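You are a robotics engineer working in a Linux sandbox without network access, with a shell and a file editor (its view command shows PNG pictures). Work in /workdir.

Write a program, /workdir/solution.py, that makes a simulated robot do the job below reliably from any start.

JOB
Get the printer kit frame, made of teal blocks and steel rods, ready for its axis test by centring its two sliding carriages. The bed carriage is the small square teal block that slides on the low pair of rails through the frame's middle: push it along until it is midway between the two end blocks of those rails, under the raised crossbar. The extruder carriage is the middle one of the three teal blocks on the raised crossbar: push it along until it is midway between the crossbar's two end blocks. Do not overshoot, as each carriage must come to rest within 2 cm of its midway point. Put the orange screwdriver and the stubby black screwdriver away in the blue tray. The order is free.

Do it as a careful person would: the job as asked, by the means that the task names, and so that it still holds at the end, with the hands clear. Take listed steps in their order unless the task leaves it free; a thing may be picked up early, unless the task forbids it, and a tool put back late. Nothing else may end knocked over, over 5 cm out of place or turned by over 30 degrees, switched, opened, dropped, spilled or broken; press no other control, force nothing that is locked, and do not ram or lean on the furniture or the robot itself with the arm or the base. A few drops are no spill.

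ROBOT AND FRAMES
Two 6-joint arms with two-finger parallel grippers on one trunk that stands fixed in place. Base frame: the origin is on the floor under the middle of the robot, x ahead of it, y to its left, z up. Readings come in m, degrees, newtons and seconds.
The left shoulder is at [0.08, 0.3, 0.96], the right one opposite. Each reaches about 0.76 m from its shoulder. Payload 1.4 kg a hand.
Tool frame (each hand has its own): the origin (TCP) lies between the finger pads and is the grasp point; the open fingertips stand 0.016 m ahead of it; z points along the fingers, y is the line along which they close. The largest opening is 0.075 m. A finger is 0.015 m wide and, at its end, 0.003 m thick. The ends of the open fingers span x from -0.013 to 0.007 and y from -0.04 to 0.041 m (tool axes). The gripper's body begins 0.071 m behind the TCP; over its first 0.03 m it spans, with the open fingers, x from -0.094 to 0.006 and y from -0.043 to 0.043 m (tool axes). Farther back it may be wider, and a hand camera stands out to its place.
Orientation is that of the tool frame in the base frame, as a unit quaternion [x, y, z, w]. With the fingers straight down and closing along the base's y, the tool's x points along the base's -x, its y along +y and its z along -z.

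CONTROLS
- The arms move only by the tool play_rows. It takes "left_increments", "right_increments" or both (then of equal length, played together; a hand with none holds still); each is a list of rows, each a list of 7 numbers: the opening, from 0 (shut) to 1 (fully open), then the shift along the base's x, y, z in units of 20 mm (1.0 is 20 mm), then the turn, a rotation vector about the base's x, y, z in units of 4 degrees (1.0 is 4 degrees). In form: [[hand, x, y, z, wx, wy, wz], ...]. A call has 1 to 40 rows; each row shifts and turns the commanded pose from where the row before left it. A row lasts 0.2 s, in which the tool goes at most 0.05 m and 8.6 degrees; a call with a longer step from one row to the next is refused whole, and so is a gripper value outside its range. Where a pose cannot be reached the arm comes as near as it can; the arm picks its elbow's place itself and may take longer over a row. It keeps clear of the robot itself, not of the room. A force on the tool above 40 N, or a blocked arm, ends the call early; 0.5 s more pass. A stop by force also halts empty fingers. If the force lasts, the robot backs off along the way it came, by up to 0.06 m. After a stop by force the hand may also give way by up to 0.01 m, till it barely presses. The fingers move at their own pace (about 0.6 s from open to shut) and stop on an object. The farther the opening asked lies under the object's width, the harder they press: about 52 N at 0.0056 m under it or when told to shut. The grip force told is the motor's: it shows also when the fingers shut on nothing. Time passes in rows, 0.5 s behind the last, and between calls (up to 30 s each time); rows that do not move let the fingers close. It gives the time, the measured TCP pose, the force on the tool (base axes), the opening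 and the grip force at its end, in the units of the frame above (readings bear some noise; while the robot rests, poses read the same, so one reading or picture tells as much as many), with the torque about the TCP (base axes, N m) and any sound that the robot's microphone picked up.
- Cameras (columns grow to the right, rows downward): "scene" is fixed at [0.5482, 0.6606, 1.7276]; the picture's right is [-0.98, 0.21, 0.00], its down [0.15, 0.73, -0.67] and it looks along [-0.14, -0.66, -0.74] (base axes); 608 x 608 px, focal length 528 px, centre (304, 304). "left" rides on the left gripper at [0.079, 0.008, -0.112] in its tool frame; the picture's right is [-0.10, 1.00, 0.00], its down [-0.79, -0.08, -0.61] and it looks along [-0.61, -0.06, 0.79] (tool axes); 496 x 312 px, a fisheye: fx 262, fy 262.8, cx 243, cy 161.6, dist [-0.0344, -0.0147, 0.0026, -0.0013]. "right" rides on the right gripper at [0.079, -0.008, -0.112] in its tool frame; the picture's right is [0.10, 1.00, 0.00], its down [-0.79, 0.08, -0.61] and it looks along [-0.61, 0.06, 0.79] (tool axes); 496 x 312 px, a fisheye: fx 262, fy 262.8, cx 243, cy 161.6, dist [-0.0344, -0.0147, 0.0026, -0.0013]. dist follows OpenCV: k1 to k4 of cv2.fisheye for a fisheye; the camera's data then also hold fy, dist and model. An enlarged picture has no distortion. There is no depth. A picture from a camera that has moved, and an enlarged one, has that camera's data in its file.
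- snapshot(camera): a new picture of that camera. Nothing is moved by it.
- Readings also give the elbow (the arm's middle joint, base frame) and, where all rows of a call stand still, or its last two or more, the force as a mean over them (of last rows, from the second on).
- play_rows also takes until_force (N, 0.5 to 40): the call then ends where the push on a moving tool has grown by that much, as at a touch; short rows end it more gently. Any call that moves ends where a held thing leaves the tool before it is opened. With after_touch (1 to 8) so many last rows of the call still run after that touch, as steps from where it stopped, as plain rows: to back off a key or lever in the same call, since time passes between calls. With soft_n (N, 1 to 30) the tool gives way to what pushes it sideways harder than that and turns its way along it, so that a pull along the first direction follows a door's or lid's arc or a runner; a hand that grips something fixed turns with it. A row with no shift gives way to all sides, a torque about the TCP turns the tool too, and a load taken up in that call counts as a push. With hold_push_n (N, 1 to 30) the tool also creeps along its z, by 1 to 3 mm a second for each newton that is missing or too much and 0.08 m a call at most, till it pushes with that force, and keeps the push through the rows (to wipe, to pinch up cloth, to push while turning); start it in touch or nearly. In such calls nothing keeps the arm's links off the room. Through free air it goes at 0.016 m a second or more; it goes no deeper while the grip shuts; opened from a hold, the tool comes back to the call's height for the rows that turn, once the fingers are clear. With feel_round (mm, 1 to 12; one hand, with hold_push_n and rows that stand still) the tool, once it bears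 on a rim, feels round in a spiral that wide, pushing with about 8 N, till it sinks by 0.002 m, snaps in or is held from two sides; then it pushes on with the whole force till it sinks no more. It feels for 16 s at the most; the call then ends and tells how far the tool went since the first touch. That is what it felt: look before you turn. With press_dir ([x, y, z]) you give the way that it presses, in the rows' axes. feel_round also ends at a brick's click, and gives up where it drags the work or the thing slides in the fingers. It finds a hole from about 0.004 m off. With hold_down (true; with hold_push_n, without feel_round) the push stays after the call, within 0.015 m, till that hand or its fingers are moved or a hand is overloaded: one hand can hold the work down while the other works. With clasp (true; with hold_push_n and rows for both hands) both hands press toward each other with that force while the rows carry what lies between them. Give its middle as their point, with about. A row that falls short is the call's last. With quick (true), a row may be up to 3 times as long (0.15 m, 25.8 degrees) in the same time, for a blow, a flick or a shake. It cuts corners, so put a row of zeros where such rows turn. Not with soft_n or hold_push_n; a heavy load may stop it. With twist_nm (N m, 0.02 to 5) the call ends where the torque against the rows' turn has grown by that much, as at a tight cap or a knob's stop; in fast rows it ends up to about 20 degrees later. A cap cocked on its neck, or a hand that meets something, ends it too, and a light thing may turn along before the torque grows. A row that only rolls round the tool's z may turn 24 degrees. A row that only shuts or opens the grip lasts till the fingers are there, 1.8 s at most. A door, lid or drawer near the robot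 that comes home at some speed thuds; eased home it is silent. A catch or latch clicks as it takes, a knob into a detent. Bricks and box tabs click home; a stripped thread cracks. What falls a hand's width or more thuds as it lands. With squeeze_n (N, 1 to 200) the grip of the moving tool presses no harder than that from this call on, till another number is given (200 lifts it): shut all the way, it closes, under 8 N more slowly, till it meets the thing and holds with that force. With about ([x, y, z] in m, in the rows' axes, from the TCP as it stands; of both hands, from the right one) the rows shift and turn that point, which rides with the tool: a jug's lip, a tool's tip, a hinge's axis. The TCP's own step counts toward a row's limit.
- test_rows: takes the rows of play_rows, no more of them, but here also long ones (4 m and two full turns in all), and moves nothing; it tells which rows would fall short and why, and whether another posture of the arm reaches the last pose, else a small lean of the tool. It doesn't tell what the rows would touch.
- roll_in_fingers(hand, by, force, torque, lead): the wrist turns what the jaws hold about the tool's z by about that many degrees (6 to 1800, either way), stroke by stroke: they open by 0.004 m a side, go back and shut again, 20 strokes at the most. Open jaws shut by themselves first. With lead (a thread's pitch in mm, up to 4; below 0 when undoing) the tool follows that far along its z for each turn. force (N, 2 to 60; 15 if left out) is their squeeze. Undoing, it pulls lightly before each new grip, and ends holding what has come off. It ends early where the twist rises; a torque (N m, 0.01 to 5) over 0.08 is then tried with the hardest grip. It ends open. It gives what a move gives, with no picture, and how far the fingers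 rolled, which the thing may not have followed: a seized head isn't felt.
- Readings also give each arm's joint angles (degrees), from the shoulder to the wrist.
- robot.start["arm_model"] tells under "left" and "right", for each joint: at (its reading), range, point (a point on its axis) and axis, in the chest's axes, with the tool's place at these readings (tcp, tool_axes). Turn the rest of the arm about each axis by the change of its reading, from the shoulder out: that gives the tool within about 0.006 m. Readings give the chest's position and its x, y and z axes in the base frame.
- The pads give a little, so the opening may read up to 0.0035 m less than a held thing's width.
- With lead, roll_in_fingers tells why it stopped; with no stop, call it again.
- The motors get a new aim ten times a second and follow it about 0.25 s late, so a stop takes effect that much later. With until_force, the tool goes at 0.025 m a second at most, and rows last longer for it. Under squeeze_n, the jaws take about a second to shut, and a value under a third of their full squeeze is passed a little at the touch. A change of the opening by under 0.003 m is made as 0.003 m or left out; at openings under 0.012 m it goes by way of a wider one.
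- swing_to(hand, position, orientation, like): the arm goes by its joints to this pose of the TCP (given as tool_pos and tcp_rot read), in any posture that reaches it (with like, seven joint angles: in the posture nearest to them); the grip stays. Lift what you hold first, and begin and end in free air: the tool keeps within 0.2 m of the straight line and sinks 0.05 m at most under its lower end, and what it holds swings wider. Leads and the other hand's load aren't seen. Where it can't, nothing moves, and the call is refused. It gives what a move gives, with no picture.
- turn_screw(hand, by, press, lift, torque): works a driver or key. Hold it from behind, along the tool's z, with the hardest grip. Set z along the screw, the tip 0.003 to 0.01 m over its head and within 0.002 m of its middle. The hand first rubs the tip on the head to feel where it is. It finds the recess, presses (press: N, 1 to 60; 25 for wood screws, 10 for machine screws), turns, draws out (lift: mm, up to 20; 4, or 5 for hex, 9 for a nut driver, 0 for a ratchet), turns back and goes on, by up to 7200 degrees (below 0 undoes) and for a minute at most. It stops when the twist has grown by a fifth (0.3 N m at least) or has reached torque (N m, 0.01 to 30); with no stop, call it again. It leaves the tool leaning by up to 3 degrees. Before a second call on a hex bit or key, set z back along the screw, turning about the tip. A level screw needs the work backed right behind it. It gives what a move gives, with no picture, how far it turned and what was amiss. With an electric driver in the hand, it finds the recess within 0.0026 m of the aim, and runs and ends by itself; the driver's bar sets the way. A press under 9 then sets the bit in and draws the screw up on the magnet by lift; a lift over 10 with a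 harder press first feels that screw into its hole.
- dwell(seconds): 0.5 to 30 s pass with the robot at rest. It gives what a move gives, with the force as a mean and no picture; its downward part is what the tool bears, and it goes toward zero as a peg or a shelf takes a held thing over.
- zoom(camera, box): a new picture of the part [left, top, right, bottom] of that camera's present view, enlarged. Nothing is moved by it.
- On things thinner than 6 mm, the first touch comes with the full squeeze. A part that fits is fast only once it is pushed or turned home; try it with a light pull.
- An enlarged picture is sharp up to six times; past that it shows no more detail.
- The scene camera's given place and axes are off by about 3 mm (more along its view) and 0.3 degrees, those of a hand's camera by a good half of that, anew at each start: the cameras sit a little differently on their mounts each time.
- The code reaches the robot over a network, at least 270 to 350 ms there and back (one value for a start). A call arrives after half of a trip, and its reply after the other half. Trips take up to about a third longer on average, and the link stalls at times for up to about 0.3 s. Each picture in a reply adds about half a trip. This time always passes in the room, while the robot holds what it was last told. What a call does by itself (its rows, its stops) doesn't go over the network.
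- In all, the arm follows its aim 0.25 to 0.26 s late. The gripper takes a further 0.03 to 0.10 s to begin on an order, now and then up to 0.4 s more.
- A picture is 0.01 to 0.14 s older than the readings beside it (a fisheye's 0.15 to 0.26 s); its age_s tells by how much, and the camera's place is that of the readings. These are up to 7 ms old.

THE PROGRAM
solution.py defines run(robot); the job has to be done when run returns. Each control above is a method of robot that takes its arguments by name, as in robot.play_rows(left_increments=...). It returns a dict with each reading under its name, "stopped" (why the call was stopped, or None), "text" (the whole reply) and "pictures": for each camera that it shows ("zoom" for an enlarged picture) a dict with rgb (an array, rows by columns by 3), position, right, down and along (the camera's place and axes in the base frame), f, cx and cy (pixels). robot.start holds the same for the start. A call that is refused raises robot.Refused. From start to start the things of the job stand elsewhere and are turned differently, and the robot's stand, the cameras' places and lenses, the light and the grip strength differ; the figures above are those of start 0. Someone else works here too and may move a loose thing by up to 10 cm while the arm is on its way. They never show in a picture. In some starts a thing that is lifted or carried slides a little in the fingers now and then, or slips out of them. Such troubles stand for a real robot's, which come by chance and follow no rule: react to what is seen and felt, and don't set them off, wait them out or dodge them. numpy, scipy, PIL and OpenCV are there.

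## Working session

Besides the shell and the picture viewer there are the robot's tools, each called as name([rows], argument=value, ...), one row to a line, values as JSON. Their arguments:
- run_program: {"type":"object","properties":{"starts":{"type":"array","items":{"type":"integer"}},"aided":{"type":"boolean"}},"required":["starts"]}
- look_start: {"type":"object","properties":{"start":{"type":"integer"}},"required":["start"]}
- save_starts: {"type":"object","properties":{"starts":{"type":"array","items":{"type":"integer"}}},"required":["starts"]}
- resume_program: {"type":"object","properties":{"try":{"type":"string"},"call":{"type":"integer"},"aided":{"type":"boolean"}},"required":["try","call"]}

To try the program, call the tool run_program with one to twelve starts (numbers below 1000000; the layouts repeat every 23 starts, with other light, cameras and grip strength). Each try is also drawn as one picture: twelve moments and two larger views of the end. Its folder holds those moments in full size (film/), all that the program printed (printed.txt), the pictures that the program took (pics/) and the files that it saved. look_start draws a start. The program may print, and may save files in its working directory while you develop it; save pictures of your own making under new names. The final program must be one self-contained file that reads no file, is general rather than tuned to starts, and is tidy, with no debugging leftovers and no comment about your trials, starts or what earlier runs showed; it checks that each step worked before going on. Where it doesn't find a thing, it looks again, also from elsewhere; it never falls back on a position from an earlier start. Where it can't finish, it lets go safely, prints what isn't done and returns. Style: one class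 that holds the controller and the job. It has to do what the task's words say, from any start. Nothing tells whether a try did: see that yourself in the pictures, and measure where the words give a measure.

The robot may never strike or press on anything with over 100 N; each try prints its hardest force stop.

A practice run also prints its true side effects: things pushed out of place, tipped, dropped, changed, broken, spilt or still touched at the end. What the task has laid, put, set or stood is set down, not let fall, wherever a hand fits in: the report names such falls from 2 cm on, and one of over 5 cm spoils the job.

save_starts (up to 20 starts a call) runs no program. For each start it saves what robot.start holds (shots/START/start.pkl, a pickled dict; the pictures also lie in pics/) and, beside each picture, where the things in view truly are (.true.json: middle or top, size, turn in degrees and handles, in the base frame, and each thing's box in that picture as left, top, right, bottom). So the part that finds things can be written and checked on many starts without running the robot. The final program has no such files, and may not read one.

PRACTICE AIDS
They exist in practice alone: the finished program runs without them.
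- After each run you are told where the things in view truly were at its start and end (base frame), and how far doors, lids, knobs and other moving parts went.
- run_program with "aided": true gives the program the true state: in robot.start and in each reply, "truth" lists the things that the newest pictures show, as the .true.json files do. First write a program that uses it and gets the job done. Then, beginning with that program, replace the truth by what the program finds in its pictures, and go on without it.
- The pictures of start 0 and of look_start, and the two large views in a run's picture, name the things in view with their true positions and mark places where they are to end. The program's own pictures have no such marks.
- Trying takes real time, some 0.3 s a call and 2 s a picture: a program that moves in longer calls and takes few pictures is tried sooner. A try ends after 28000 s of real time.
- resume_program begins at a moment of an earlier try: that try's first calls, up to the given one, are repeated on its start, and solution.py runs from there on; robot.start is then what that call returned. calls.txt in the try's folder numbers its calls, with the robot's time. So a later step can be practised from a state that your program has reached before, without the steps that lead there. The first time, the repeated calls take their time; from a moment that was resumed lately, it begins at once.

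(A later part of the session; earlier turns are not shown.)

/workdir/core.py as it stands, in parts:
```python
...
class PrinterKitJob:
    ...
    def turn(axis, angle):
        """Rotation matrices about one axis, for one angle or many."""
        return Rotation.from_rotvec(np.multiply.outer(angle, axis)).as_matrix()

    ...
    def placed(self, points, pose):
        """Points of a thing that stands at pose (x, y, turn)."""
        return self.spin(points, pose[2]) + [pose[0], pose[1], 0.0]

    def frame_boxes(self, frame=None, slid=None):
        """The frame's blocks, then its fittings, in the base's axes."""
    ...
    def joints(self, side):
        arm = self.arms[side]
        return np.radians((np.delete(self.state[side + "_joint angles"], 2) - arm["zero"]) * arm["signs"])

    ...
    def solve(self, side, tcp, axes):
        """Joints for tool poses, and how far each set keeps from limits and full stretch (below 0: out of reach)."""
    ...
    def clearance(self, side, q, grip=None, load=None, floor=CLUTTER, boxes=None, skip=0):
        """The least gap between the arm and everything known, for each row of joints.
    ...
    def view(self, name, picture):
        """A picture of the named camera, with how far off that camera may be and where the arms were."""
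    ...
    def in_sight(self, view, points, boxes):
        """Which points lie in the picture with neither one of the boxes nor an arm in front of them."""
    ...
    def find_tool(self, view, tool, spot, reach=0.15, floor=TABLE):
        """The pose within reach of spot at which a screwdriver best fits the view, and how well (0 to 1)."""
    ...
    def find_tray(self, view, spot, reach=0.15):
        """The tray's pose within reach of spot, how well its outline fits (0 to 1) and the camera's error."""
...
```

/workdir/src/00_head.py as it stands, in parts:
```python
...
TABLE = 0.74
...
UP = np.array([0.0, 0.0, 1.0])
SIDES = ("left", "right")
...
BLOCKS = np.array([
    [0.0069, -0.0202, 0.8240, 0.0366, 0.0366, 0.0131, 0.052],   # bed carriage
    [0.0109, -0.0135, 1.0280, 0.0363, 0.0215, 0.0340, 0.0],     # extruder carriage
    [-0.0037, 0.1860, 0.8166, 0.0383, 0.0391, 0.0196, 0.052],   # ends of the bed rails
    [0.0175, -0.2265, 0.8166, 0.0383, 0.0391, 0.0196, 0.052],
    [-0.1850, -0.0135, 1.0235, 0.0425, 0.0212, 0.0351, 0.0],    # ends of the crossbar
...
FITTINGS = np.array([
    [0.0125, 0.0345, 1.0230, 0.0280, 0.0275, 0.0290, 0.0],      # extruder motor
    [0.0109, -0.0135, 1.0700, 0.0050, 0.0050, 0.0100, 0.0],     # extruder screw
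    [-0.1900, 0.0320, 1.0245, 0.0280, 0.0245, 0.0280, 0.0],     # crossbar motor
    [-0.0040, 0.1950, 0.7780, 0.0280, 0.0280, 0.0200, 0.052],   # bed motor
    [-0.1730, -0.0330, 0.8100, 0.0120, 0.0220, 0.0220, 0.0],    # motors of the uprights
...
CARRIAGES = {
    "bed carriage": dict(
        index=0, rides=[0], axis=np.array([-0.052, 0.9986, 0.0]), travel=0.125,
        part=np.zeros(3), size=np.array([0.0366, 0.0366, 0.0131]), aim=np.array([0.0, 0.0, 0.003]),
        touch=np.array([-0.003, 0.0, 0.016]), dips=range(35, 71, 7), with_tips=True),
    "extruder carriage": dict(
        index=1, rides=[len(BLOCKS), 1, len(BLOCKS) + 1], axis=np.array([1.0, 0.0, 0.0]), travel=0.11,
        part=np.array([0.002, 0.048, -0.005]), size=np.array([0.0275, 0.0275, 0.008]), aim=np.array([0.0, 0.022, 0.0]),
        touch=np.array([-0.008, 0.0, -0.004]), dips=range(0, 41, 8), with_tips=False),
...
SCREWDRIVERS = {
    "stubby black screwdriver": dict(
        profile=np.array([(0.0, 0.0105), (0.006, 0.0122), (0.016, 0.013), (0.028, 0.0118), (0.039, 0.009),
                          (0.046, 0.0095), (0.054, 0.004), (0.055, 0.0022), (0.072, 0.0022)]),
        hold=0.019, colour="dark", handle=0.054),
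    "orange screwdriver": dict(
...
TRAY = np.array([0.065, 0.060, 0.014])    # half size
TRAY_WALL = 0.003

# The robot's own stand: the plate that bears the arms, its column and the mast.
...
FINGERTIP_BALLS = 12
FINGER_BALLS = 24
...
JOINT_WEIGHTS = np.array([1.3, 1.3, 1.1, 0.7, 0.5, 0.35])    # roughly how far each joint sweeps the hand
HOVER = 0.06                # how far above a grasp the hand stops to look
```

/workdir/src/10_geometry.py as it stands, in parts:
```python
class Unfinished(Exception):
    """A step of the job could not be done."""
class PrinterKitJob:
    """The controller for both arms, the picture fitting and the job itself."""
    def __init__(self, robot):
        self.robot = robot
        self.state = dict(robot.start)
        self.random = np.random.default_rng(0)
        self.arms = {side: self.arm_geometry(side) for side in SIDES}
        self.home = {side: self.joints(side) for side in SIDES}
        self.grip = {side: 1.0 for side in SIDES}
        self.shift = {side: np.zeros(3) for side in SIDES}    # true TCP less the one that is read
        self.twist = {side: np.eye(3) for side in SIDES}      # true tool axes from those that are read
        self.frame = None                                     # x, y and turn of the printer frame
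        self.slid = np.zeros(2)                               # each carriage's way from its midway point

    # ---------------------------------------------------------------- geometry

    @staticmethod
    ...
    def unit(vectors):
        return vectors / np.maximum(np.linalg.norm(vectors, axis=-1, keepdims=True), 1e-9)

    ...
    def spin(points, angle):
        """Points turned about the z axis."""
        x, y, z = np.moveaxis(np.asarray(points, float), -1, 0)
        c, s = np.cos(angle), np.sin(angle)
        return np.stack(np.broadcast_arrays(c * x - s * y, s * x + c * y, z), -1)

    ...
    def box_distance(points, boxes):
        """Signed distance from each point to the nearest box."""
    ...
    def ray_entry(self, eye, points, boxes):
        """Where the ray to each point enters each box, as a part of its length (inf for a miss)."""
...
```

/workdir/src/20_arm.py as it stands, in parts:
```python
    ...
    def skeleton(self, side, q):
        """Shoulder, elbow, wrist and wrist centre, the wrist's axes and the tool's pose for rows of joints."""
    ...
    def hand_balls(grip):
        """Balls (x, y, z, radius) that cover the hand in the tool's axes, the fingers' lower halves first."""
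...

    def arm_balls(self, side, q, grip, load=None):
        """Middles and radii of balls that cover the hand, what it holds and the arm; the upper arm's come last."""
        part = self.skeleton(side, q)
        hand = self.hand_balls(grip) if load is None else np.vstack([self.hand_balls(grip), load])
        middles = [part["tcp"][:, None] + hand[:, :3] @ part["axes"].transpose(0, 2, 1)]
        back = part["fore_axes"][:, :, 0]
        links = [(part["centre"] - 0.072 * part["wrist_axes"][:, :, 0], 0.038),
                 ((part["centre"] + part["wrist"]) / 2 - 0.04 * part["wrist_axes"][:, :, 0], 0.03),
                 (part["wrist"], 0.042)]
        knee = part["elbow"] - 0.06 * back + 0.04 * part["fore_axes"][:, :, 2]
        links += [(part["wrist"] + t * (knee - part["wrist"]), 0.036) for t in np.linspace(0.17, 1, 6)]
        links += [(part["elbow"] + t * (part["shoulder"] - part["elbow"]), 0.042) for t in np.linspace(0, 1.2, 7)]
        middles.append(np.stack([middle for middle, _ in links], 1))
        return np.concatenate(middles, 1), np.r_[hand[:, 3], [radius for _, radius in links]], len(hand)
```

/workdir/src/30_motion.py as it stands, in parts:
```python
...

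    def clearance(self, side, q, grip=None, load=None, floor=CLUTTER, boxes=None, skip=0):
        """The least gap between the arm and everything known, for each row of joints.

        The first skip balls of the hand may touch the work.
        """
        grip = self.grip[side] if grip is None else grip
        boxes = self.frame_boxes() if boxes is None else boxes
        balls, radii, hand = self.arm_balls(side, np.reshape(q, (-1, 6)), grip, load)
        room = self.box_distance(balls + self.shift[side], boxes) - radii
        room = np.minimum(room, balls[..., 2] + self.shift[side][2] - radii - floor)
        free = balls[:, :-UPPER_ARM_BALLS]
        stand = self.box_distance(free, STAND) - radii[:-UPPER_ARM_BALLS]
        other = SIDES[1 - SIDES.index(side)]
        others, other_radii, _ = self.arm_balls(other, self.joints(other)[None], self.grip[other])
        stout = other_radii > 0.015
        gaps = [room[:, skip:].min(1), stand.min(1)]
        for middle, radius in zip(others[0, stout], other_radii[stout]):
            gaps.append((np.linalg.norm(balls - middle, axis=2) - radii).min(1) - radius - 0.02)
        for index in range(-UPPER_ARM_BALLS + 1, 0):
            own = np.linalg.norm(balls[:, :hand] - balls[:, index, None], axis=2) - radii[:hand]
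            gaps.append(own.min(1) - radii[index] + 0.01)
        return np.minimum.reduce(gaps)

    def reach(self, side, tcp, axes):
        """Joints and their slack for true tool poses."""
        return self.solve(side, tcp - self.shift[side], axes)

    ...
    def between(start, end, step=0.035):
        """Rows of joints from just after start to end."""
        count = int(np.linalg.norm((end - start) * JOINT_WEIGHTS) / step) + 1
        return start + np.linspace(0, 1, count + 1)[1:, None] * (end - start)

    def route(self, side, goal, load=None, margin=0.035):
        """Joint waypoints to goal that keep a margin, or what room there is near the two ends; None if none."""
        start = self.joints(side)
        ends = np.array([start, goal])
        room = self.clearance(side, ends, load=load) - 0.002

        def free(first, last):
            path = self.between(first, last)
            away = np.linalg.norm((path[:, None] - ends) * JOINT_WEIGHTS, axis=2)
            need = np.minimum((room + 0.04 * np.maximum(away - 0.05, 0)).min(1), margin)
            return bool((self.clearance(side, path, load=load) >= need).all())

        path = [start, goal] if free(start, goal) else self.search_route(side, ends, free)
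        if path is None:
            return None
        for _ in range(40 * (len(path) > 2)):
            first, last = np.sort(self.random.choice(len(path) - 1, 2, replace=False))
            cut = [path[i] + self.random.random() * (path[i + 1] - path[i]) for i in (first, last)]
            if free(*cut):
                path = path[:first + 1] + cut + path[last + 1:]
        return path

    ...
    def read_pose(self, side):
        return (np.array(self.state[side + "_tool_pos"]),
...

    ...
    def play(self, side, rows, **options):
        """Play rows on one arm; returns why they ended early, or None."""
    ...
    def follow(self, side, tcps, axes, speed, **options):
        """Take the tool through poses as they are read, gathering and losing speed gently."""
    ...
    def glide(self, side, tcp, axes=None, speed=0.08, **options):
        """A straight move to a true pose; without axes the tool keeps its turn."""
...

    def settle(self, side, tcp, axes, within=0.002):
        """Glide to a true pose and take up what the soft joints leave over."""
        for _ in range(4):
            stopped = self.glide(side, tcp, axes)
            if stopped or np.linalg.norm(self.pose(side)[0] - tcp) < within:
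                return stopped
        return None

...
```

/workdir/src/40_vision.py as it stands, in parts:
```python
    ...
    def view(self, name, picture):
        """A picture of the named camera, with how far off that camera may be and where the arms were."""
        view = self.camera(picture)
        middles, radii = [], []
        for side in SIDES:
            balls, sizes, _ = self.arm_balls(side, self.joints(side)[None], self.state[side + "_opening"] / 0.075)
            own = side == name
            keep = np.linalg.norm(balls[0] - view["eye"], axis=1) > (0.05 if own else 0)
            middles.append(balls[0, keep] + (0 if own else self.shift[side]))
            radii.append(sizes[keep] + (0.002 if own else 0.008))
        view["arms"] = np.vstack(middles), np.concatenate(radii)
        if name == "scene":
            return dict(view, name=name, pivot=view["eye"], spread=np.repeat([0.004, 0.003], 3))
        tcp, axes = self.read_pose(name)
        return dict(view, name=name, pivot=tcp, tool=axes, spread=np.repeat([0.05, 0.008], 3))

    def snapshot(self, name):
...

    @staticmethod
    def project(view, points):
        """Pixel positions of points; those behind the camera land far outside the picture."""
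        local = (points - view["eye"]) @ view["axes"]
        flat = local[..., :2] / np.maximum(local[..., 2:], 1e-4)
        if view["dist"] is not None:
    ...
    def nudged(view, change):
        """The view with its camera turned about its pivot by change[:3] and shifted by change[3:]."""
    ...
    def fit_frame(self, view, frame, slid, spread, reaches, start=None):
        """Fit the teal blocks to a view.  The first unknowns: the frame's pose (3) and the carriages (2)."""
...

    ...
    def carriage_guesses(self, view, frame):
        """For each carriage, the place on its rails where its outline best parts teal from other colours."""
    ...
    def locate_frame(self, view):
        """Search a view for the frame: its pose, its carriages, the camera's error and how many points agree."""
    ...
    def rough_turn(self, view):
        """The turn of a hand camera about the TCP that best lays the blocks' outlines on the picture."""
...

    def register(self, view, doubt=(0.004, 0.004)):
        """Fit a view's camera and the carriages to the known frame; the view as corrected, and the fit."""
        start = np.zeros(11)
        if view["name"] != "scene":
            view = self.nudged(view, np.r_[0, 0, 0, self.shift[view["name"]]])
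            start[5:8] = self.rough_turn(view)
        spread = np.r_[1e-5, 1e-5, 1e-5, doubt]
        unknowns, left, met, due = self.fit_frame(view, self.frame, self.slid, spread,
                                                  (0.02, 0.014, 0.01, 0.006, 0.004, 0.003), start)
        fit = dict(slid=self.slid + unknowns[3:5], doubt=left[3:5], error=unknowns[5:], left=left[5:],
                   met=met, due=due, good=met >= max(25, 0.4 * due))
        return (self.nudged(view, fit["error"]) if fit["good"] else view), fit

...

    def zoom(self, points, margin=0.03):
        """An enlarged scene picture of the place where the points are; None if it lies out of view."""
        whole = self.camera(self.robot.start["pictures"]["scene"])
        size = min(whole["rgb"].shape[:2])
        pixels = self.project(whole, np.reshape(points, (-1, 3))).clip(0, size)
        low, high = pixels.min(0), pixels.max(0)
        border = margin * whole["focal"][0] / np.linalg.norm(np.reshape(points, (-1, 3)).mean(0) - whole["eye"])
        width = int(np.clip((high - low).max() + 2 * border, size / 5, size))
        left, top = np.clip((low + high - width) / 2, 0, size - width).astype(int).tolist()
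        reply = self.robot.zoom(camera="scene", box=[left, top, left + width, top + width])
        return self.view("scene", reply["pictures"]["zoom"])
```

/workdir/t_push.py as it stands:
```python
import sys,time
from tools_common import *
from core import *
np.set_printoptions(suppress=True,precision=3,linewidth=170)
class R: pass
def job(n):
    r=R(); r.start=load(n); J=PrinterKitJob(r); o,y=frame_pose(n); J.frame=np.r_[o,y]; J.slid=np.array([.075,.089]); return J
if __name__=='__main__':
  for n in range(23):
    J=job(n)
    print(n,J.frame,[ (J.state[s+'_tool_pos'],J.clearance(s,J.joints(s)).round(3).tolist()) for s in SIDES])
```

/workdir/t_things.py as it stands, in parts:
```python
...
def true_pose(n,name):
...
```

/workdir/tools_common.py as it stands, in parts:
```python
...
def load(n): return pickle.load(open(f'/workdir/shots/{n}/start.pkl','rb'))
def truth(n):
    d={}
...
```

```bash
cd /workdir && cat > /tmp/k.py <<'E'
import sys; sys.path.insert(0,'/workdir')
from t_things import *
def setq(J,s,q):
    a=J.arms[s]; J.state[s+'_joint angles']=np.insert(np.degrees(q)*a['signs']+a['zero'],2,0)
J=job(0); print(np.degrees(J.arms['left']['limits']).round().T, np.degrees(J.home['left']).round(), {k:J.arms['left'][k] for k in ('base','lead','upper','fore','link','tcp')})
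for h,r,z in ((0,.2,1.0),(30,.2,1.0),(60,.2,1.0),(90,.2,1.0),(60,.26,.95),(90,.26,.95),(75,.3,.95),(110,.26,.95)):
    res=[];cl=[]
    for n in range(23):
        J=job(n)
        for s,sg in zip(SIDES,(1,-1)):
            a=np.radians(h*sg); ax=J.turn(UP,a)@np.diag([-1.,1,-1]); t=J.arms[s]['base']*[1,1,0]+[r*np.cos(a),r*np.sin(a),z]
            q,sl=J.solve(s,t,ax); setq(J,s,q[0])
        cl.append(min(J.clearance(s,J.joints(s))[0] for s in SIDES))
        v=J.view('scene',J.robot.start['pictures']['scene']); b=J.frame_boxes(); row=[]
        for name,tool in SCREWDRIVERS.items():
            p=true_pose(n,name); row.append(J.in_sight(v,J.placed(np.array([[x,y,.75] for x in np.linspace(-.02,.03,6) for y in (-.015,0,.015)]),p),b).mean())
        c=truth(n)['finished parts tray']['centre']; row.append(J.in_sight(v,np.array([[c[0]+x,c[1]+y,.76] for x in np.linspace(-.06,.06,6) for y in np.linspace(-.06,.06,6)]),b).mean())
        res.append(row)
    res=np.array(res); print(h,r,z,np.degrees(q[0]).round(),sl.round(2),'clear',np.min(cl).round(3),[''.join(str(min(9,int(x*10))) for x in c) for c in res.T])
E
python3 /tmp/k.py
```

```text
[[-173.  -88.    2.  -88.  -88. -118.]
 [ 148.  118.  175.   88.   88.  118.]] [ 0. 27. 93. 60.  0.  0.] {'base': array([0.06, 0.3 , 0.96]), 'lead': np.float64(0.020000000000000004), 'upper': np.float64(0.26394637712990116), 'fore': np.float64(0.2522097936242762), 'link': np.float64(0.07404450107724136), 'tcp': array([0.044, 0.   , 0.166])}
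0 0.2 1.0 [ -0.  -6. 106.  80.  -0.  -0.] [0.13] clear 0.054 ['21506903959999990070999', '52625904049905480800089', '48990999999909929909896']
30 0.2 1.0 [-30.  -6. 106.  80.  -0.  -0.] [0.13] clear -0.004 ['21906903959999990970999', '52625904849945480840689', '99991999599919989929296']
60 0.2 1.0 [-60.  -6. 106.  80.  -0.  -0.] [0.13] clear 0.022 ['21906993959999990979999', '52625904849945480840689', '99999909099999999995696']
90 0.2 1.0 [-90.  -6. 106.  80.  -0.  -0.] [0.13] clear 0.054 ['21906993959999990979999', '52625964849945480846689', '99999999999999999997996']
60 0.26 0.95 [-60.   7. 104.  69.  -0.  -0.] [0.33] clear 0.009 ['21906993959999990979999', '52625914849945480840689', '99999939199999999993796']
90 0.26 0.95 [-90.   7. 104.  69.  -0.  -0.] [0.33] clear 0.084 ['21906993959999990979999', '52625964849945480846689', '99999989999999999996996']
75 0.3 0.95 [-75.  16.  93.  71.  -0.  -0.] [0.3] clear 0.087 ['21906993959999990979999', '52625964849945480846689', '99999909599999999991996']
110 0.26 0.95 [-110.    7.  104.   69.   -0.   -0.] [0.33] clear 0.084 ['21906993959999990979999', '52625964849945480846689', '99999999999999999999996']
```

```bash
cd /workdir && python3 - <<'E'
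# ---- head
p='src/00_head.py'; s=open(p).read()
s=s.replace("[0.0069, -0.0202, 0.8240, 0.0366, 0.0366, 0.0131, 0.052],   # bed carriage","[0.0069, -0.0202, 0.8175, 0.0366, 0.0366, 0.0196, 0.052],   # bed carriage")
s=s.replace("[0.0109, -0.0135, 1.0280, 0.0363, 0.0215, 0.0340, 0.0],     # extruder","[0.0109, -0.0135, 1.0240, 0.0363, 0.0215, 0.0370, 0.0],     # extruder")
s=s.replace("size=np.array([0.0366, 0.0366, 0.0131]), aim=np.array([0.0, 0.0, 0.003])","size=np.array([0.0366, 0.0366, 0.0196]), aim=np.array([0.0, 0.0, 0.0095])")
s=s.replace("part=np.array([0.002, 0.048, -0.005])","part=np.array([0.002, 0.048, -0.001])")
s=s.replace('''HOVER = 0.06                # how far above a grasp the hand stops to look
''','''HOVER = 0.06                # how far above a grasp the hand stops to look
PARKED = np.radians([90, 7, 104, 69, 0, 0])     # the left arm's joints, swung out of the way
HAND_EYE = np.array([0.079, 0.0, -0.112])       # a hand camera's place in the tool's axes
HAND_GAZE = np.array([-0.35, 0.0, 0.937])       # the middle of what it sees past the fingers
CENTRED = 0.008             # a carriage this near its midway point is left alone
SURE, LIKELY = 0.68, 0.45   # how well a shape must fit: to be believed anywhere, or where it is expected
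''')
s=s.replace('TRAY_WALL = 0.003','TRAY_WALL = 0.003\nTRAY_NAME = "blue tray"')
open(p,'w').write(s)
# ---- state
p='src/10_geometry.py'; s=open(p).read()
s=s.replace('''        self.home = {side: self.joints(side) for side in SIDES}
''','')
s=s.replace('''        self.shift =''','''        self.load = {side: np.zeros((0, 4)) for side in SIDES}    # balls that cover what each hand holds
        self.shift =''',1)
s=s.replace('''        self.slid = np.zeros(2)                               # each carriage's way from its midway point
''','''        self.slid = np.zeros(2)                               # each carriage's way from its midway point
        self.scene_error = np.zeros(6)                        # the scene camera's turn and shift
        self.last_seen = {}                                   # poses of the screwdrivers and the tray
''')
open(p,'w').write(s)
p='src/20_arm.py'; s=open(p).read()
s=s.replace("def arm_balls(self, side, q, grip, load=None):","def arm_balls(self, side, q, grip):")
s=s.replace("hand = self.hand_balls(grip) if load is None else np.vstack([self.hand_balls(grip), load])","hand = np.vstack([self.hand_balls(grip), self.load[side]])")
open(p,'w').write(s)
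p='src/30_motion.py'; s=open(p).read()
s=s.replace("grip=None, load=None, floor","grip=None, floor").replace("(-1, 6)), grip, load)","(-1, 6)), grip)").replace("goal, load=None, margin","goal, margin").replace(", load=load)",")")
old=s[s.index('    def settle('):]
new='''    def settle(self, side, tcp, axes, rounds=3):
        """Glide to a true pose and take up what the soft joints leave over."""
        for _ in range(rounds):
            stopped = self.glide(side, tcp, axes)
            if stopped:
                raise Unfinished(f"the {side} hand was stopped ({stopped})")
            if np.linalg.norm(self.pose(side)[0] - tcp) < 0.002:
                return

    def travel(self, side, goal, speed=0.14):
        """Go to a set of joints by a way that keeps clear of everything known."""
        for margin in (0.035, 0.022, 0.012):
            path = self.route(side, goal, margin)
            if path is not None:
                part = self.skeleton(side, np.vstack([self.between(*leg) for leg in zip(path, path[1:])]))
                stopped = self.follow(side, part["tcp"], part["axes"], speed)
                if stopped:
                    raise Unfinished(f"the {side} arm was stopped on its way ({stopped})")
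                return
        raise Unfinished(f"the {side} arm has no clear way")

    def park(self, *sides):
        """Swing arms out beside the stand, clear of the work and of the scene camera's view."""
        for side in sides:
            goal = PARKED * [np.sign(self.arms[side]["base"][1]), 1, 1, 1, 1, 1]
            if np.abs(self.joints(side) - goal).max() > 0.2:
                self.travel(side, goal)

    def set_grip(self, side, grip):
        self.grip[side] = grip
        self.play(side, [[grip, 0, 0, 0, 0, 0, 0]] * 2)
'''
s=s.replace(old,new)
s=s.replace('''        other = SIDES[1 - SIDES.index(side)]
''','''        other = self.other(side)
''')
s=s.replace('''    def reach(self''','''    @staticmethod
    def other(side):
        return SIDES[1 - SIDES.index(side)]

    def reach(self''')
open(p,'w').write(s)
# ---- vision
p='src/40_vision.py'; s=open(p).read()
s=s.replace('''            return dict(view, name=name, pivot=view["eye"], spread=np.repeat([0.004, 0.003], 3))
        tcp, axes = self.read_pose(name)
        return dict(view, name=name, pivot=tcp, tool=axes, spread=np.repeat([0.05, 0.008], 3))
''','''            return self.nudged(dict(view, name=name, pivot=view["eye"], spread=np.repeat([0.004, 0.003], 3)), self.scene_error)
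        tcp, axes = self.read_pose(name)
        view = dict(view, name=name, pivot=tcp, tool=axes, spread=np.repeat([0.03, 0.008], 3))
        return self.nudged(view, np.r_[axes @ Rotation.from_matrix(self.twist[name]).as_rotvec(), self.shift[name]])
''')
old=s[s.index('    def register('):s.index('    def zoom(')]
new='''    def register(self, view, slid, doubt):
        """Fit a view's camera and the carriages to the frame; the view as corrected, and the fit."""
        start = np.zeros(11)
        if view["name"] != "scene":
            start[5:8] = self.rough_turn(view)
        unknowns, left, met, due = self.fit_frame(view, self.frame, slid, np.r_[np.full(3, 1e-5), doubt, doubt],
                                                  (0.02, 0.014, 0.01, 0.006, 0.004, 0.003), start)
        fit = dict(slid=slid + unknowns[3:5], doubt=left[3:5], error=unknowns[5:], left=left[5:], met=met, due=due,
                   score=met - 0.3 * due, good=met >= max(25, 0.4 * due))
        return (self.nudged(view, fit["error"]) if fit["good"] else view), fit

    def correct_hand(self, side, error):
        """Take over the error that a fit has found in a hand camera's place."""
        axes = self.read_pose(side)[1]
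        self.shift[side] = self.shift[side] + error[3:]
        self.twist[side] = axes.T @ Rotation.from_rotvec(error[:3]).as_matrix() @ axes @ self.twist[side]

    def sight_frame(self, side):
        """Look through a hand's camera and learn from the frame where that hand truly is."""
        view, fit = self.register(self.snapshot(side), self.slid, 0.004)
        if fit["good"]:
            self.correct_hand(side, fit["error"])
        return view

    def gauge(self, view, carriage):
        """Measure a carriage's way from its midway point; returns whether the view shows it well enough."""
        index = carriage["index"]
        corrected, fit = self.register(view, self.slid, 0.012)
        guess = self.carriage_guesses(corrected, self.frame)[index]
        if abs(guess - fit["slid"][index]) > 0.006:
            rival = self.register(view, np.where(np.arange(2) == index, guess, self.slid), 0.012)[1]
            fit = rival if rival["score"] > fit["score"] + 2 else fit
        if not fit["good"] or fit["doubt"][index] > 0.004:
            return False
        if view["name"] != "scene":
            self.correct_hand(view["name"], fit["error"])
        self.slid[index] = fit["slid"][index]
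        return True

'''
s=s.replace(old,new)
open(p,'w').write(s)
E
cat > src/55_search.py <<'E'

    # ---------------------------------------------------------------- searching the table

    def find(self, view, name, spot, reach):
        """The pose at which the named thing best fits a view near spot, and how well."""
        if name == TRAY_NAME:
            return self.find_tray(view, spot, reach)[:2]
        return self.find_tool(view, SCREWDRIVERS[name], spot, reach)

    def table_cells(self, name):
        """Points of the table within reach, and how likely the named thing is to lie at each."""
        cells = np.array(list(itertools.product(np.arange(0.17, 0.75, 0.02), np.arange(-0.7, 0.71, 0.02), [TABLE + 0.01])))
        cells = cells[np.min([np.linalg.norm((cells - arm["base"])[:, :2], axis=1) for arm in self.arms.values()], axis=0) < 0.66]
        gap = self.box_distance(cells, self.frame_boxes()[2:len(BLOCKS)])
        inside = (np.abs(self.spin(cells - np.r_[self.frame[:2], 0], -self.frame[2])[:, :2]) < 0.2).all(1)
        chance = np.exp(-gap / 0.12) * (gap > 0.01) * np.where(inside, 0.2, 1.0)
        if name in self.last_seen:
            chance = 0.03 * chance + self.bump(cells, self.last_seen[name], 0.08)
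        return cells, chance

    @staticmethod
    def bump(cells, spot, width):
        return np.exp(-((cells[:, :2] - spot[:2]) ** 2).sum(1) / (2 * width ** 2))

    @staticmethod
    def likeliest_square(cells, chance, reach):
        """The middle of the square of cells with the greatest chance, and which cells lie in it."""
        within = (np.abs(cells[:, None, :2] - cells[:, :2]) < reach).all(2)
        best = (within @ chance).argmax()
        return cells[best], within[best]

    def vantage(self, cells, chance, sides):
        """The arm and joints from which a hand camera sees the likeliest cells, and those cells."""
        boxes, options, count = self.frame_boxes(), [], 3000
        for side in sides:
            axes = Rotation.from_euler("ZYX", self.random.uniform((0, 150, -30), (360, 210, 30), (count, 3)), degrees=True).as_matrix()
            eyes = cells[self.random.choice(len(cells), count, p=chance / chance.sum())]
            eyes = eyes - self.random.uniform(0.21, 0.3, (count, 1)) * (axes @ HAND_GAZE)
            joints, slack = self.reach(side, eyes - axes @ HAND_EYE, axes)
            able = np.flatnonzero(slack > 0.2)
            for pick in able[self.clearance(side, joints[able]) > 0.04][:120]:
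                sight = (cells - eyes[pick]) @ axes[pick]
                seen = (self.unit(sight * [1, 0.45, 1]) @ HAND_GAZE > 0.965) & (np.linalg.norm(sight, axis=1) < 0.33)
                seen[seen] = self.ray_entry(eyes[pick], cells[seen], boxes).min(1) > 1
                options.append((chance[seen].sum(), side, joints[pick], seen))
        if not options:
            raise Unfinished("no place to look from")
        return max(options, key=lambda option: option[0])[1:]

    def search(self, name, sides=SIDES):
        """Find a thing on the table: in enlarged scene pictures first, then through the hand cameras."""
        cells, chance = self.table_cells(name)
        whole, best = self.snapshot("scene"), (None, 0.0)
        in_scene = self.in_sight(whole, cells, self.frame_boxes())
        for look in range(12):
            if look < 4:
                spot, square = self.likeliest_square(cells, chance * in_scene, 0.12)
                view, seen = self.zoom(cells[square], 0.05), square & in_scene
            else:
                side, joints, seen = self.vantage(cells, chance, sides)
                self.park(self.other(side))
                self.travel(side, joints)
                view, (spot, square) = self.sight_frame(side), self.likeliest_square(cells, chance * seen, 0.12)
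            pose, merit = self.find(view, name, spot, 0.14)
            if merit > SURE:
                self.last_seen[name] = pose
                return pose
            chance[seen & square] *= 0.1
            if merit > 0.3 and look < 4:
                chance += merit * self.bump(cells, pose, 0.03)
                in_scene &= ~square
        raise Unfinished(f"the {name} was not found")
E
cat > src/60_push.py <<'E'

    # ---------------------------------------------------------------- pushing a carriage

    def pushing_tcp(self, carriage, back, axes):
        """For each set of tool axes, the TCP at which the shut fingers touch the centred carriage from side back."""
        middle = self.placed(BLOCKS[carriage["index"], :3] + carriage["part"], self.frame)
        part = np.r_[middle, carriage["size"], BLOCKS[carriage["index"], 6] + self.frame[2]][None]
        fingers = self.hand_balls(0.0)[:FINGER_BALLS]
        aim = middle + self.spin(carriage["aim"], self.frame[2]) - axes @ carriage["touch"]
        balls = aim[:, None] + fingers[:, :3] @ axes.transpose(0, 2, 1)
        leads = np.arange(0.02, 0.08, 0.001)
        gaps = (self.box_distance(balls + leads[:, None, None, None] * back, part) - 0.85 * fingers[:, 3]).min(2)
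        return aim + leads[(gaps < 0).sum(0).clip(0, len(leads) - 1), None] * back

    def plan_push(self, carriage):
        """The roomiest way to push a carriage to its midway point."""
        index, way = carriage["index"], self.slid[carriage["index"]]
        back = self.spin(np.sign(way) * carriage["axis"], self.frame[2])
        turns = np.array(list(itertools.product(range(0, 360, 4), carriage["dips"], range(0, 360, 15))), float)
        options = Rotation.from_euler("ZYZ", turns + [0, 90, 0], degrees=True).as_matrix()
        if carriage["with_tips"]:
            square = options[:, :, 2] @ -back + 0.4
        else:
            square = options[:, :, 0] @ -back - np.abs(options[:, 2, 0])
        options, square = options[square > 0.45], square[square > 0.45]
        centred = self.pushing_tcp(carriage, back, options)
        away = self.unit(UP * carriage["with_tips"] - options[:, :, 2])
        stations = [(centred + (abs(way) + 0.012) * back + 0.07 * away, way), (centred + (abs(way) + 0.012) * back, way),
                    (centred + abs(way) / 2 * back, way / 2), (centred, 0.0)]
        plans = []
        for side in SIDES:
            joints, slack = zip(*[self.reach(side, tcp, options) for tcp, _ in stations])
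            able = np.flatnonzero(np.min(slack, axis=0) > 0.0)
            if not len(able):
                continue
            fingers, body = [], []
            for q, (_, at) in zip(joints, stations):
                boxes = self.frame_boxes(slid=np.where(np.arange(2) == index, at, self.slid))
                body.append(self.clearance(side, q[able], 0.0, boxes=boxes, skip=FINGER_BALLS))
                fingers.append(self.clearance(side, q[able], 0.0, boxes=np.delete(boxes, carriage["rides"][0], axis=0),
                                              skip=FINGERTIP_BALLS * carriage["with_tips"]))
            fingers, body, slack = np.min(fingers, axis=0), np.min(body, axis=0), np.min(slack, axis=0)[able]
            merit = (np.minimum(fingers, 0.02) + np.minimum(body, 0.04) + 0.04 * np.minimum(slack, 0.3)
                     + 0.06 * np.minimum(square[able], 0.95) - 0.002 * np.abs(joints[1][able, 4:]).sum(1))
            best = np.where(np.minimum(fingers, body) > 0.006, merit, -np.inf).argmax()
            if min(fingers[best], body[best]) > 0.006:
                pick = able[best]
                plans.append(dict(side=side, axes=options[pick], centred=centred[pick], away=away[pick], back=back,
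                                  joints=joints[0][pick], merit=merit[best], dbg=(fingers[best], body[best], slack[best], square[pick])))
        if not plans:
            raise Unfinished("neither hand can get behind it")
        return max(plans, key=lambda plan: plan["merit"])

    def push(self, carriage, plan):
        """From the planned start, push a carriage along in shrinking steps, measuring it after each, and draw back."""
        side, back, axes, index = plan["side"], plan["back"], plan["axes"], carriage["index"]
        sense = np.sign(self.slid[index])

        def hand_way():
            return (self.pose(side)[0] - plan["centred"]) @ back

        for away in (0.035, 0.0):
            self.settle(side, plan["centred"] + (abs(self.slid[index]) + 0.012) * back + away * plan["away"], axes)
            self.gauge(self.snapshot(side), carriage)
        try:
            gap = hand_way() - abs(self.slid[index])
            for _ in range(10):
                left, before = sense * self.slid[index], hand_way()
                if left < 0.003 or before < -0.02:
                    break
                step = gap + min(0.03, 0.6 * left + 0.003)
                if self.glide(side, self.pose(side)[0] - step * back, speed=0.03):
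                    break
                self.slid[index] -= sense * max(before - hand_way() - gap, 0)
                gap = max(gap - before + hand_way(), 0)
                self.gauge(self.snapshot(side), carriage)
        finally:
            self.glide(side, self.pose(side)[0] + 0.025 * back)
            self.glide(side, self.pose(side)[0] + 0.07 * plan["away"])

    def centre(self, name):
        """Push a carriage until a look shows it at its midway point."""
        carriage = CARRIAGES[name]
        index = carriage["index"]
        for _ in range(4):
            plan, before = self.plan_push(carriage), self.slid[index]
            side = plan["side"]
            self.park(self.other(side))
            self.set_grip(side, 0.0)
            self.travel(side, plan["joints"])
            if not self.gauge(self.snapshot(side), carriage):
                continue
            if abs(self.slid[index]) > CENTRED and before * self.slid[index] > 0:
                self.push(carriage, plan)
                if not self.gauge(self.snapshot(side), carriage):
                    continue
            if abs(self.slid[index]) <= CENTRED:
                return
        raise Unfinished(f"it rests about {abs(self.slid[index]) * 100:.1f} cm from its midway point")
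E
cat > src/70_tools.py <<'E'

    # ---------------------------------------------------------------- picking and placing

    @staticmethod
    def radius(tool):
        return tool["profile"][:, 1].max()

    def tool_balls(self, tool):
        """Balls that cover a screwdriver, along its own x from the place where it is gripped."""
        along = np.linspace(0.006, tool["profile"][-1, 0] - 0.002, 9)
        return np.c_[along - tool["hold"], np.zeros((9, 2)), np.interp(along, *tool["profile"].T) + 0.001]

    def opening(self, tool, play):
        """The grip at which each finger stands that far off a screwdriver's handle."""
        return 2 * (self.radius(tool) + play) / 0.075

    def obstacles(self, name):
        """Boxes for the frame, the tray's walls and the screwdrivers that have been seen, but for the named one."""
        boxes = [self.frame_boxes()]
        for other, pose in self.last_seen.items():
            if other == TRAY_NAME:
                parts = [(sign * (TRAY[0] - TRAY_WALL / 2), 0, TRAY[2], TRAY_WALL / 2, *TRAY[1:]) for sign in (-1, 1)]
                parts += [(0, sign * (TRAY[1] - TRAY_WALL / 2), TRAY[2], TRAY[0], TRAY_WALL / 2, TRAY[2]) for sign in (-1, 1)]
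            elif other != name:
                tool = SCREWDRIVERS[other]
                radius, length = self.radius(tool), tool["profile"][-1, 0]
                parts = [(half - tool["hold"], 0, radius, half, width, width)
                         for half, width in ((tool["handle"] / 2, radius), (length / 2, 0.003))]
            else:
                continue
            parts = np.array(parts)
            boxes.append(np.c_[self.placed(parts[:, :3], pose) + TABLE * UP, parts[:, 3:], np.full(len(parts), pose[2])])
        return np.vstack(boxes)

    def grasps(self, tool):
        """Tool axes and TCPs in the screwdriver's own axes, the fingertips at the table, and how deep they grip."""
        turns = np.array(list(itertools.product(range(-20, 21, 4), range(-42, 43, 7), (0, 180))), float)
        axes = Rotation.from_euler("XYZ", turns + [0, 180, 0], degrees=True).as_matrix()
        half = 0.0375 * self.opening(tool, 0.01) + 0.003
        depth = (self.radius(tool) - 0.001 - 0.008 * np.abs(axes[:, 2, 0]) - half * np.abs(axes[:, 2, 1])) / -axes[:, 2, 2]
        held = np.c_[np.full(len(axes), -0.003), np.zeros(len(axes)), 0.016 - depth]
        bite = depth + 0.006 * np.abs(axes[:, 2, 0])
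        keep = bite > 0.0035
        return axes[keep], -np.einsum("nij,nj->ni", axes, held)[keep], bite[keep]

    def hand_pose(self, tool, own_tcp, own_axes, pose, floor=TABLE):
        """The TCP and tool axes for holds on a screwdriver that lies at pose (either may be many)."""
        pose = np.transpose(pose)
        middle = np.stack(np.broadcast_arrays(pose[0], pose[1], floor + self.radius(tool)), -1)
        return middle + self.spin(own_tcp, pose[2]), self.turn(UP, pose[2]) @ own_axes

    def rate_descents(self, side, tcps, axes, grip, boxes):
        """For tool poses reached straight from above: the joints up there, the room on the way and the arm's ease."""
        joints, slack = zip(*[self.reach(side, tcps + lift * UP, axes) for lift in (0.0, HOVER / 2, HOVER)])
        slack, room = np.min(slack, axis=0), np.full(len(tcps), -np.inf)
        able = slack > 0.05
        if able.any():
            room[able] = np.min([self.clearance(side, q[able], grip, boxes=boxes, floor=0.0) for q in joints], axis=0)
        return joints[-1], room, 0.03 * np.minimum(slack, 0.3) - 0.002 * np.abs(joints[0][:, 4:]).sum(1)

    def plan_grasp(self, name):
        """The roomiest way to grip a screwdriver such that the same hand can lay it in the tray."""
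        tool, plans = SCREWDRIVERS[name], []
        own_axes, own_tcps, bite = self.grasps(tool)
        tcps, axes = self.hand_pose(tool, own_tcps, own_axes, self.last_seen[name])
        for side in SIDES:
            joints, room, ease = self.rate_descents(side, tcps, axes, self.opening(tool, 0.01), self.obstacles(name))
            merit = np.minimum(room, 0.035) + ease + 2 * np.minimum(bite, 0.008) - 0.03 * axes[:, 2, 2]
            plans += [dict(side=side, own_axes=own_axes[i], own_tcp=own_tcps[i], joints=joints[i], merit=merit[i], dbg=(room[i], bite[i]))
                      for i in np.flatnonzero(room > 0.002)]
        berths = self.berths(name)
        for plan in sorted(plans, key=lambda plan: -plan["merit"]):
            if self.plan_place(name, plan, berths):
                return plan
        raise Unfinished("neither hand can take it from where it lies to the tray")

    def berths(self, name):
        """Poses in the tray where a screwdriver keeps clear of the walls and the other one, and the room at each."""
        balls, tray = self.tool_balls(SCREWDRIVERS[name]), self.last_seen[TRAY_NAME]
        steps = np.arange(-0.04, 0.041, 0.005)
        poses = np.array(list(itertools.product(steps, steps, np.radians(np.arange(0, 360, 6)))))
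        points = self.spin(balls[:, :3], poses[:, 2:]) + poses[:, None] * [1, 1, 0]
        inside = (np.abs(points[..., :2]) < TRAY[:2]).all((1, 2))
        poses, points = poses[inside], self.placed(points[inside], tray) + (TABLE + 0.01) * UP
        room = (self.box_distance(points, self.obstacles(name)[len(BLOCKS) + len(FITTINGS):]) - balls[:, 3]).min(1)
        best = np.argsort(-room)[:600]
        best = best[room[best] > 0.002]
        return np.c_[self.placed(poses[best], tray)[:, :2], poses[best, 2] + tray[2]], room[best]

    def plan_place(self, name, grasp, berths):
        """The best berth for a screwdriver that is held so, with the joints above it; None if there is none."""
        tool, (poses, room) = SCREWDRIVERS[name], berths
        tcps, axes = self.hand_pose(tool, grasp["own_tcp"], grasp["own_axes"], poses, TABLE + TRAY_WALL + 0.002)
        joints, hand_room, ease = self.rate_descents(grasp["side"], tcps, axes, self.opening(tool, 0.004), self.obstacles(name))
        merit = 2 * np.minimum(room, 0.016) + np.minimum(hand_room, 0.016) + ease
        if not (hand_room > 0.0).any():
            return None
        best = np.where(hand_room > 0.0, merit, -np.inf).argmax()
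        return dict(pose=poses[best], tcp=tcps[best], axes=axes[best], joints=joints[best], dbg=(room[best], hand_room[best]))

    def holds(self, side, tool):
        """Whether the shut fingers stand as far apart as a screwdriver's handle keeps them."""
        return 0.9 * self.radius(tool) < self.state[side + "_opening"] < 2 * self.radius(tool) + 0.005

    def spot_tool(self, side, name):
        """Look for a screwdriver where it was last seen, and then a little farther round; whether it is there."""
        view, tool, last = self.sight_frame(side), SCREWDRIVERS[name], self.last_seen[name]
        for reach, needed in ((0.025, LIKELY), (0.14, SURE)):
            pose, merit = self.find_tool(view, tool, last, reach)
            if merit > needed:
                self.last_seen[name] = pose
                return reach < 0.03 and np.cos(pose[2] - last[2]) > 0.95
        self.search(name)
        return False

    def pick(self, name):
        """Grip a screwdriver by its handle and lift it; the hold, or None if it has to be tried anew."""
        tool, grasp = SCREWDRIVERS[name], self.plan_grasp(name)
        side = grasp["side"]
        self.park(self.other(side))
        self.set_grip(side, self.opening(tool, 0.01))
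        self.travel(side, grasp["joints"])
        for lift, rounds in ((HOVER, 2), (0.025, 3), (-0.003, 2)):
            if not self.spot_tool(side, name):
                return None
            tcp, axes = self.hand_pose(tool, grasp["own_tcp"], grasp["own_axes"], self.last_seen[name])
            self.settle(side, tcp + lift * UP, axes, rounds)
        self.set_grip(side, 0.0)
        if not self.holds(side, tool):
            self.set_grip(side, self.opening(tool, 0.01))
        self.glide(side, tcp + HOVER * UP)
        if self.grip[side] or not self.holds(side, tool):
            self.search(name)
            return None
        balls = self.tool_balls(tool)
        self.load[side] = np.c_[(balls[:, :3] - grasp["own_tcp"]) @ grasp["own_axes"], balls[:, 3]]
        return grasp

    def spot_tray(self, side):
        """Look for the tray below a hand and learn from it where the hand is; whether it stands where it stood."""
        last = self.last_seen[TRAY_NAME]
        pose, merit, error = self.find_tray(self.sight_frame(side), last)
        if merit < LIKELY:
            self.search(TRAY_NAME, [side])
            return False
        self.correct_hand(side, error)
        self.last_seen[TRAY_NAME] = pose
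        return np.linalg.norm(pose[:2] - last[:2]) < 0.03

    def release(self, side, tool):
        """Open the fingers a little and lift them off."""
        self.set_grip(side, self.opening(tool, 0.004))
        self.load[side] = np.zeros((0, 4))
        self.glide(side, self.pose(side)[0] + HOVER * UP)

    def place(self, name, grasp):
        """Carry a screwdriver to the tray and lay it down there."""
        tool, side = SCREWDRIVERS[name], grasp["side"]
        for _ in range(5):
            berth = self.plan_place(name, grasp, self.berths(name))
            if berth is None:
                raise Unfinished("the hand that holds it finds no room in the tray")
            self.travel(side, berth["joints"])
            if self.spot_tray(side):
                break
        else:
            raise Unfinished("the tray could not be made out")
        berth = self.plan_place(name, grasp, self.berths(name)) or berth
        self.settle(side, berth["tcp"] + HOVER * UP, berth["axes"])
        self.settle(side, berth["tcp"] + 0.03 * UP, berth["axes"])
        self.settle(side, berth["tcp"], berth["axes"], 2)
        self.release(side, tool)
        self.last_seen[name] = berth["pose"]

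    def put_away(self, name):
        """Put a screwdriver in the tray."""
        for thing in (TRAY_NAME, name):
            self.search(thing)
        for _ in range(6):
            grasp = self.pick(name)
            if grasp:
                self.place(name, grasp)
                self.spot_tool(grasp["side"], name)
                return
        raise Unfinished("it could not be picked up")
E
cat > src/80_job.py <<'E'

    # ---------------------------------------------------------------- the job

    def find_frame(self):
        """Find the printer frame and its carriages."""
        found = self.locate_frame(self.view("scene", self.robot.start["pictures"]["scene"]))
        self.frame, self.slid, self.scene_error = found["frame"], found["slid"], found["error"]

    def run(self):
        self.find_frame()
        self.park(*SIDES)
        for name in CARRIAGES:
            self.centre(name)
        self.park(*SIDES)
        for name in reversed(SCREWDRIVERS):
            self.put_away(name)
        self.park(*SIDES)
E
cat > src/99_tail.py <<'E'


def run(robot):
    PrinterKitJob(robot).run()
E
./build.sh
cat > /tmp/p.py <<'E'
import sys; sys.path.insert(0,'/workdir')
from t_things import *
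def setq(J,s,q):
    a=J.arms[s]; J.state[s+'_joint angles']=np.insert(np.degrees(q)*a['signs']+a['zero'],2,0)
def parked(n):
    J=job(n)
    for s,sg in zip(SIDES,(1,-1)): setq(J,s,PARKED*[sg,1,1,1,1,1])
    return J
if __name__=='__main__':
  for n in (0,1,6,2,7,9,21):
    J=parked(n)
    for name,c in CARRIAGES.items():
        t=time.time()
        try: p=J.plan_push(c)
        except Unfinished as e: print(n,name,e); continue
        z=J.spin(p['axes'].T,-J.frame[2]); J.grip[p['side']]=0; t1=time.time(); r=J.route(p['side'],p['joints'])
        print(n,name[:3],p['side'][0],'z',z[2].round(2),'x',z[0].round(1),'q',np.degrees(p['joints']).round(),np.array(p['dbg']),r and len(r),'%.1f %.1f'%(t1-t,time.time()-t1))
        J.slid[c['index']]=0
  for n in range(23):
    J=parked(n); J.slid[:]=0; tr=truth(n)['finished parts tray']; J.last_seen[TRAY_NAME]=np.r_[tr['centre'][:2],np.radians(tr['yaw'])]; out=[]
    for name in reversed(SCREWDRIVERS):
        J.last_seen[name]=true_pose(n,name); t=time.time()
        try: g=J.plan_grasp(name)
        except Unfinished as e: out.append('FAIL'); continue
        b=J.plan_place(name,g,J.berths(name)); J.last_seen[name]=b['pose']
        out+=[g['side'][0],g['own_axes'][:,2].round(2),(np.r_[g['dbg'],b['dbg']]*1000).round(),round(time.time()-t,1)]
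    print(n,*out)
E
python3 /tmp/p.py
```

```text
0 bed l z [ 0.1  -0.65 -0.75] x [ 0.8  0.5 -0.3] q [-13.  34.  87.  20.  15.  78.] [0.015 0.036 0.238 1.052] 2 1.4 0.0
0 ext l z [ 0.42 -0.91  0.  ] x [-0.9 -0.4  0. ] q [  5.  47.  84. -41.  25. -90.] [0.027 0.052 0.328 0.906] 2 0.1 0.0
1 bed l z [ 0.36 -0.55 -0.75] x [-0.8 -0.5  0. ] q [-19.  36.  88.  15.  -4. -95.] [0.014 0.031 0.145 0.968] 2 0.7 0.0
1 ext l z [ 0.42 -0.91  0.  ] x [-0.9 -0.4  0. ] q [ -3.  47.  84. -41.  17. -90.] [0.027 0.052 0.3   0.906] 2 0.1 0.0
6 bed l z [ 0.39 -0.52 -0.75] x [-0.8  0.2 -0.6] q [  4.  34.  86.  20.   8. -21.] [0.017 0.034 0.367 0.944] 2 1.3 0.0
6 ext l z [ 0.6 -0.8  0. ] x [-0.8 -0.6  0. ] q [ 16.  48.  83. -41.  24. -90.] [0.026 0.043 0.307 0.799] 2 0.1 0.0
2 bed r z [ 0.4  -0.52 -0.75] x [-0.5  0.6 -0.7] q [  1.  18. 106.  28.  31.  45.] [0.02  0.03  0.752 0.937] 16 1.7 1.8
2 ext r z [ 0.54 -0.8  -0.28] x [-0.8 -0.6  0. ] q [  8.  43.  67.  13.  59. -61.] [0.026 0.04  0.263 0.829] 16 0.2 2.4
7 bed r z [ 0.4  -0.52 -0.75] x [-0.5  0.6 -0.7] q [-6. 28. 92. 28. 28. 38.] [0.02  0.031 0.811 0.937] 16 2.0 0.7
7 ext r z [ 0.62 -0.79  0.  ] x [-0.8 -0.6  0. ] q [  2.  54.  72. -36.  54. -90.] [0.026 0.042 0.232 0.788] 14 0.2 0.6
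9 bed r z [ 0.4  -0.52 -0.75] x [-0.5  0.6 -0.7] q [ 1. 28. 91. 32. 31. 45.] [0.02  0.029 0.753 0.937] 16 1.8 0.9
9 ext r z [ 0.62 -0.79  0.  ] x [-0.8 -0.6  0. ] q [  7.  54.  70. -35.  59. -90.] [0.026 0.042 0.247 0.788] 17 0.1 0.9
21 bed r z [ 0.4  -0.52 -0.75] x [-0.5  0.6 -0.7] q [ 0. 40. 73. 39. 31. 45.] [0.02  0.029 0.663 0.937] 7 1.7 0.9
21 ext r z [ 0.81 -0.59  0.  ] x [-0.6 -0.8  0. ] q [  3.  54.  72. -36.  39. -90.] [0.027 0.026 0.033 0.588] 15 0.1 1.1
0 l [ 0.12  0.14 -0.98] [15.  4. 14. 17.] 0.3 r [ 0.    0.28 -0.96] [24.  5.  3.  4.] 0.1
1 r [ 0.24  0.07 -0.97] [ 9.  5. 14. 17.] 0.2 r [ 0.    0.28 -0.96] [25.  5.  8.  6.] 0.1
2 r [ 0.24  0.   -0.97] [ 4.  7. 14. 18.] 0.2 r [-0.12  0.27 -0.95] [25.  5.  8.  3.] 0.2
3 r [ 0.24  0.07 -0.97] [ 9.  5. 14. 17.] 0.2 r [ 0.    0.28 -0.96] [25.  5.  3.  0.] 0.1
4 r [ 0.24  0.07 -0.97] [ 9.  5. 14. 15.] 0.2 r [ 0.    0.28 -0.96] [25.  5.  8.  5.] 0.1
5 l [ 0.12  0.14 -0.98] [15.  4. 12. 16.] 0.2 r [-0.12  0.27 -0.95] [25.  5.  6.  2.] 0.1
6 l [ 0.    0.14 -0.99] [15.  4. 14. 21.] 0.2 l [ 0.36  0.26 -0.9 ] [26.  4.  7. 10.] 0.2
7 r [ 0.24  0.07 -0.97] [ 9.  5. 14. 17.] 0.2 r [ 0.    0.28 -0.96] [25.  5.  8.  6.] 0.2
8 r [ 0.24  0.07 -0.97] [ 9.  5. 13. 14.] 0.2 r [ 0.12  0.27 -0.95] [22.  5.  3.  2.] 0.2
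9 r [ 0.24  0.07 -0.97] [ 9.  5. 14. 17.] 0.2 r [ 0.    0.28 -0.96] [25.  5.  8.  6.] 0.2
10 l [ 0.12  0.14 -0.98] [15.  4. 12.  9.] 0.2 r [-0.12  0.27 -0.95] [25.  5. 11.  2.] 0.1
11 l [ 0.12  0.14 -0.98] [15.  4. 14. 19.] 0.3 l [ 0.67  0.   -0.74] [ 4. 13.  7.  0.] 0.2
12 r [ 0.24  0.07 -0.97] [ 9.  5. 14. 17.] 0.2 r [ 0.    0.28 -0.96] [25.  5.  8.  6.] 0.2
13 r [ 0.24  0.07 -0.97] [ 9.  5. 14. 17.] 0.2 r [ 0.    0.28 -0.96] [25.  5.  8.  3.] 0.1
14 r [ 0.24  0.07 -0.97] [ 9.  5. 14. 17.] 0.2 r [ 0.    0.28 -0.96] [25.  5.  8.  5.] 0.2
15 r [ 0.24  0.07 -0.97] [ 9.  5. 14. 17.] 0.2 r [ 0.    0.28 -0.96] [25.  5.  8.  6.] 0.1
16 r [ 0.24  0.07 -0.97] [ 9.  5. 14. 17.] 0.2 r [ 0.    0.28 -0.96] [25.  5.  8.  6.] 0.2
17 r [ 0.24  0.07 -0.97] [ 9.  5. 14. 17.] 0.2 r [ 0.    0.28 -0.96] [25.  5.  8.  6.] 0.2
18 r [ 0.24  0.07 -0.97] [ 9.  5. 14. 17.] 0.2 r [ 0.    0.28 -0.96] [25.  5.  8.  6.] 0.2
19 l [ 0.12  0.14 -0.98] [15.  4. 14. 19.] 0.2 l [ 0.67  0.15 -0.73] [18.  6.  5.  1.] 0.2
20 l [ 0.12  0.14 -0.98] [15.  4. 14. 19.] 0.3 l [ 0.67  0.1  -0.74] [16.  8.  3.  2.] 0.1
21 r [ 0.24  0.07 -0.97] [ 9.  5. 14. 17.] 0.2 r [ 0.    0.28 -0.96] [25.  5.  8.  6.] 0.2
22 r [ 0.24  0.07 -0.97] [ 9.  5. 14. 17.] 0.2 r [ 0.    0.28 -0.96] [25.  5.  6.  3.] 0.1
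```

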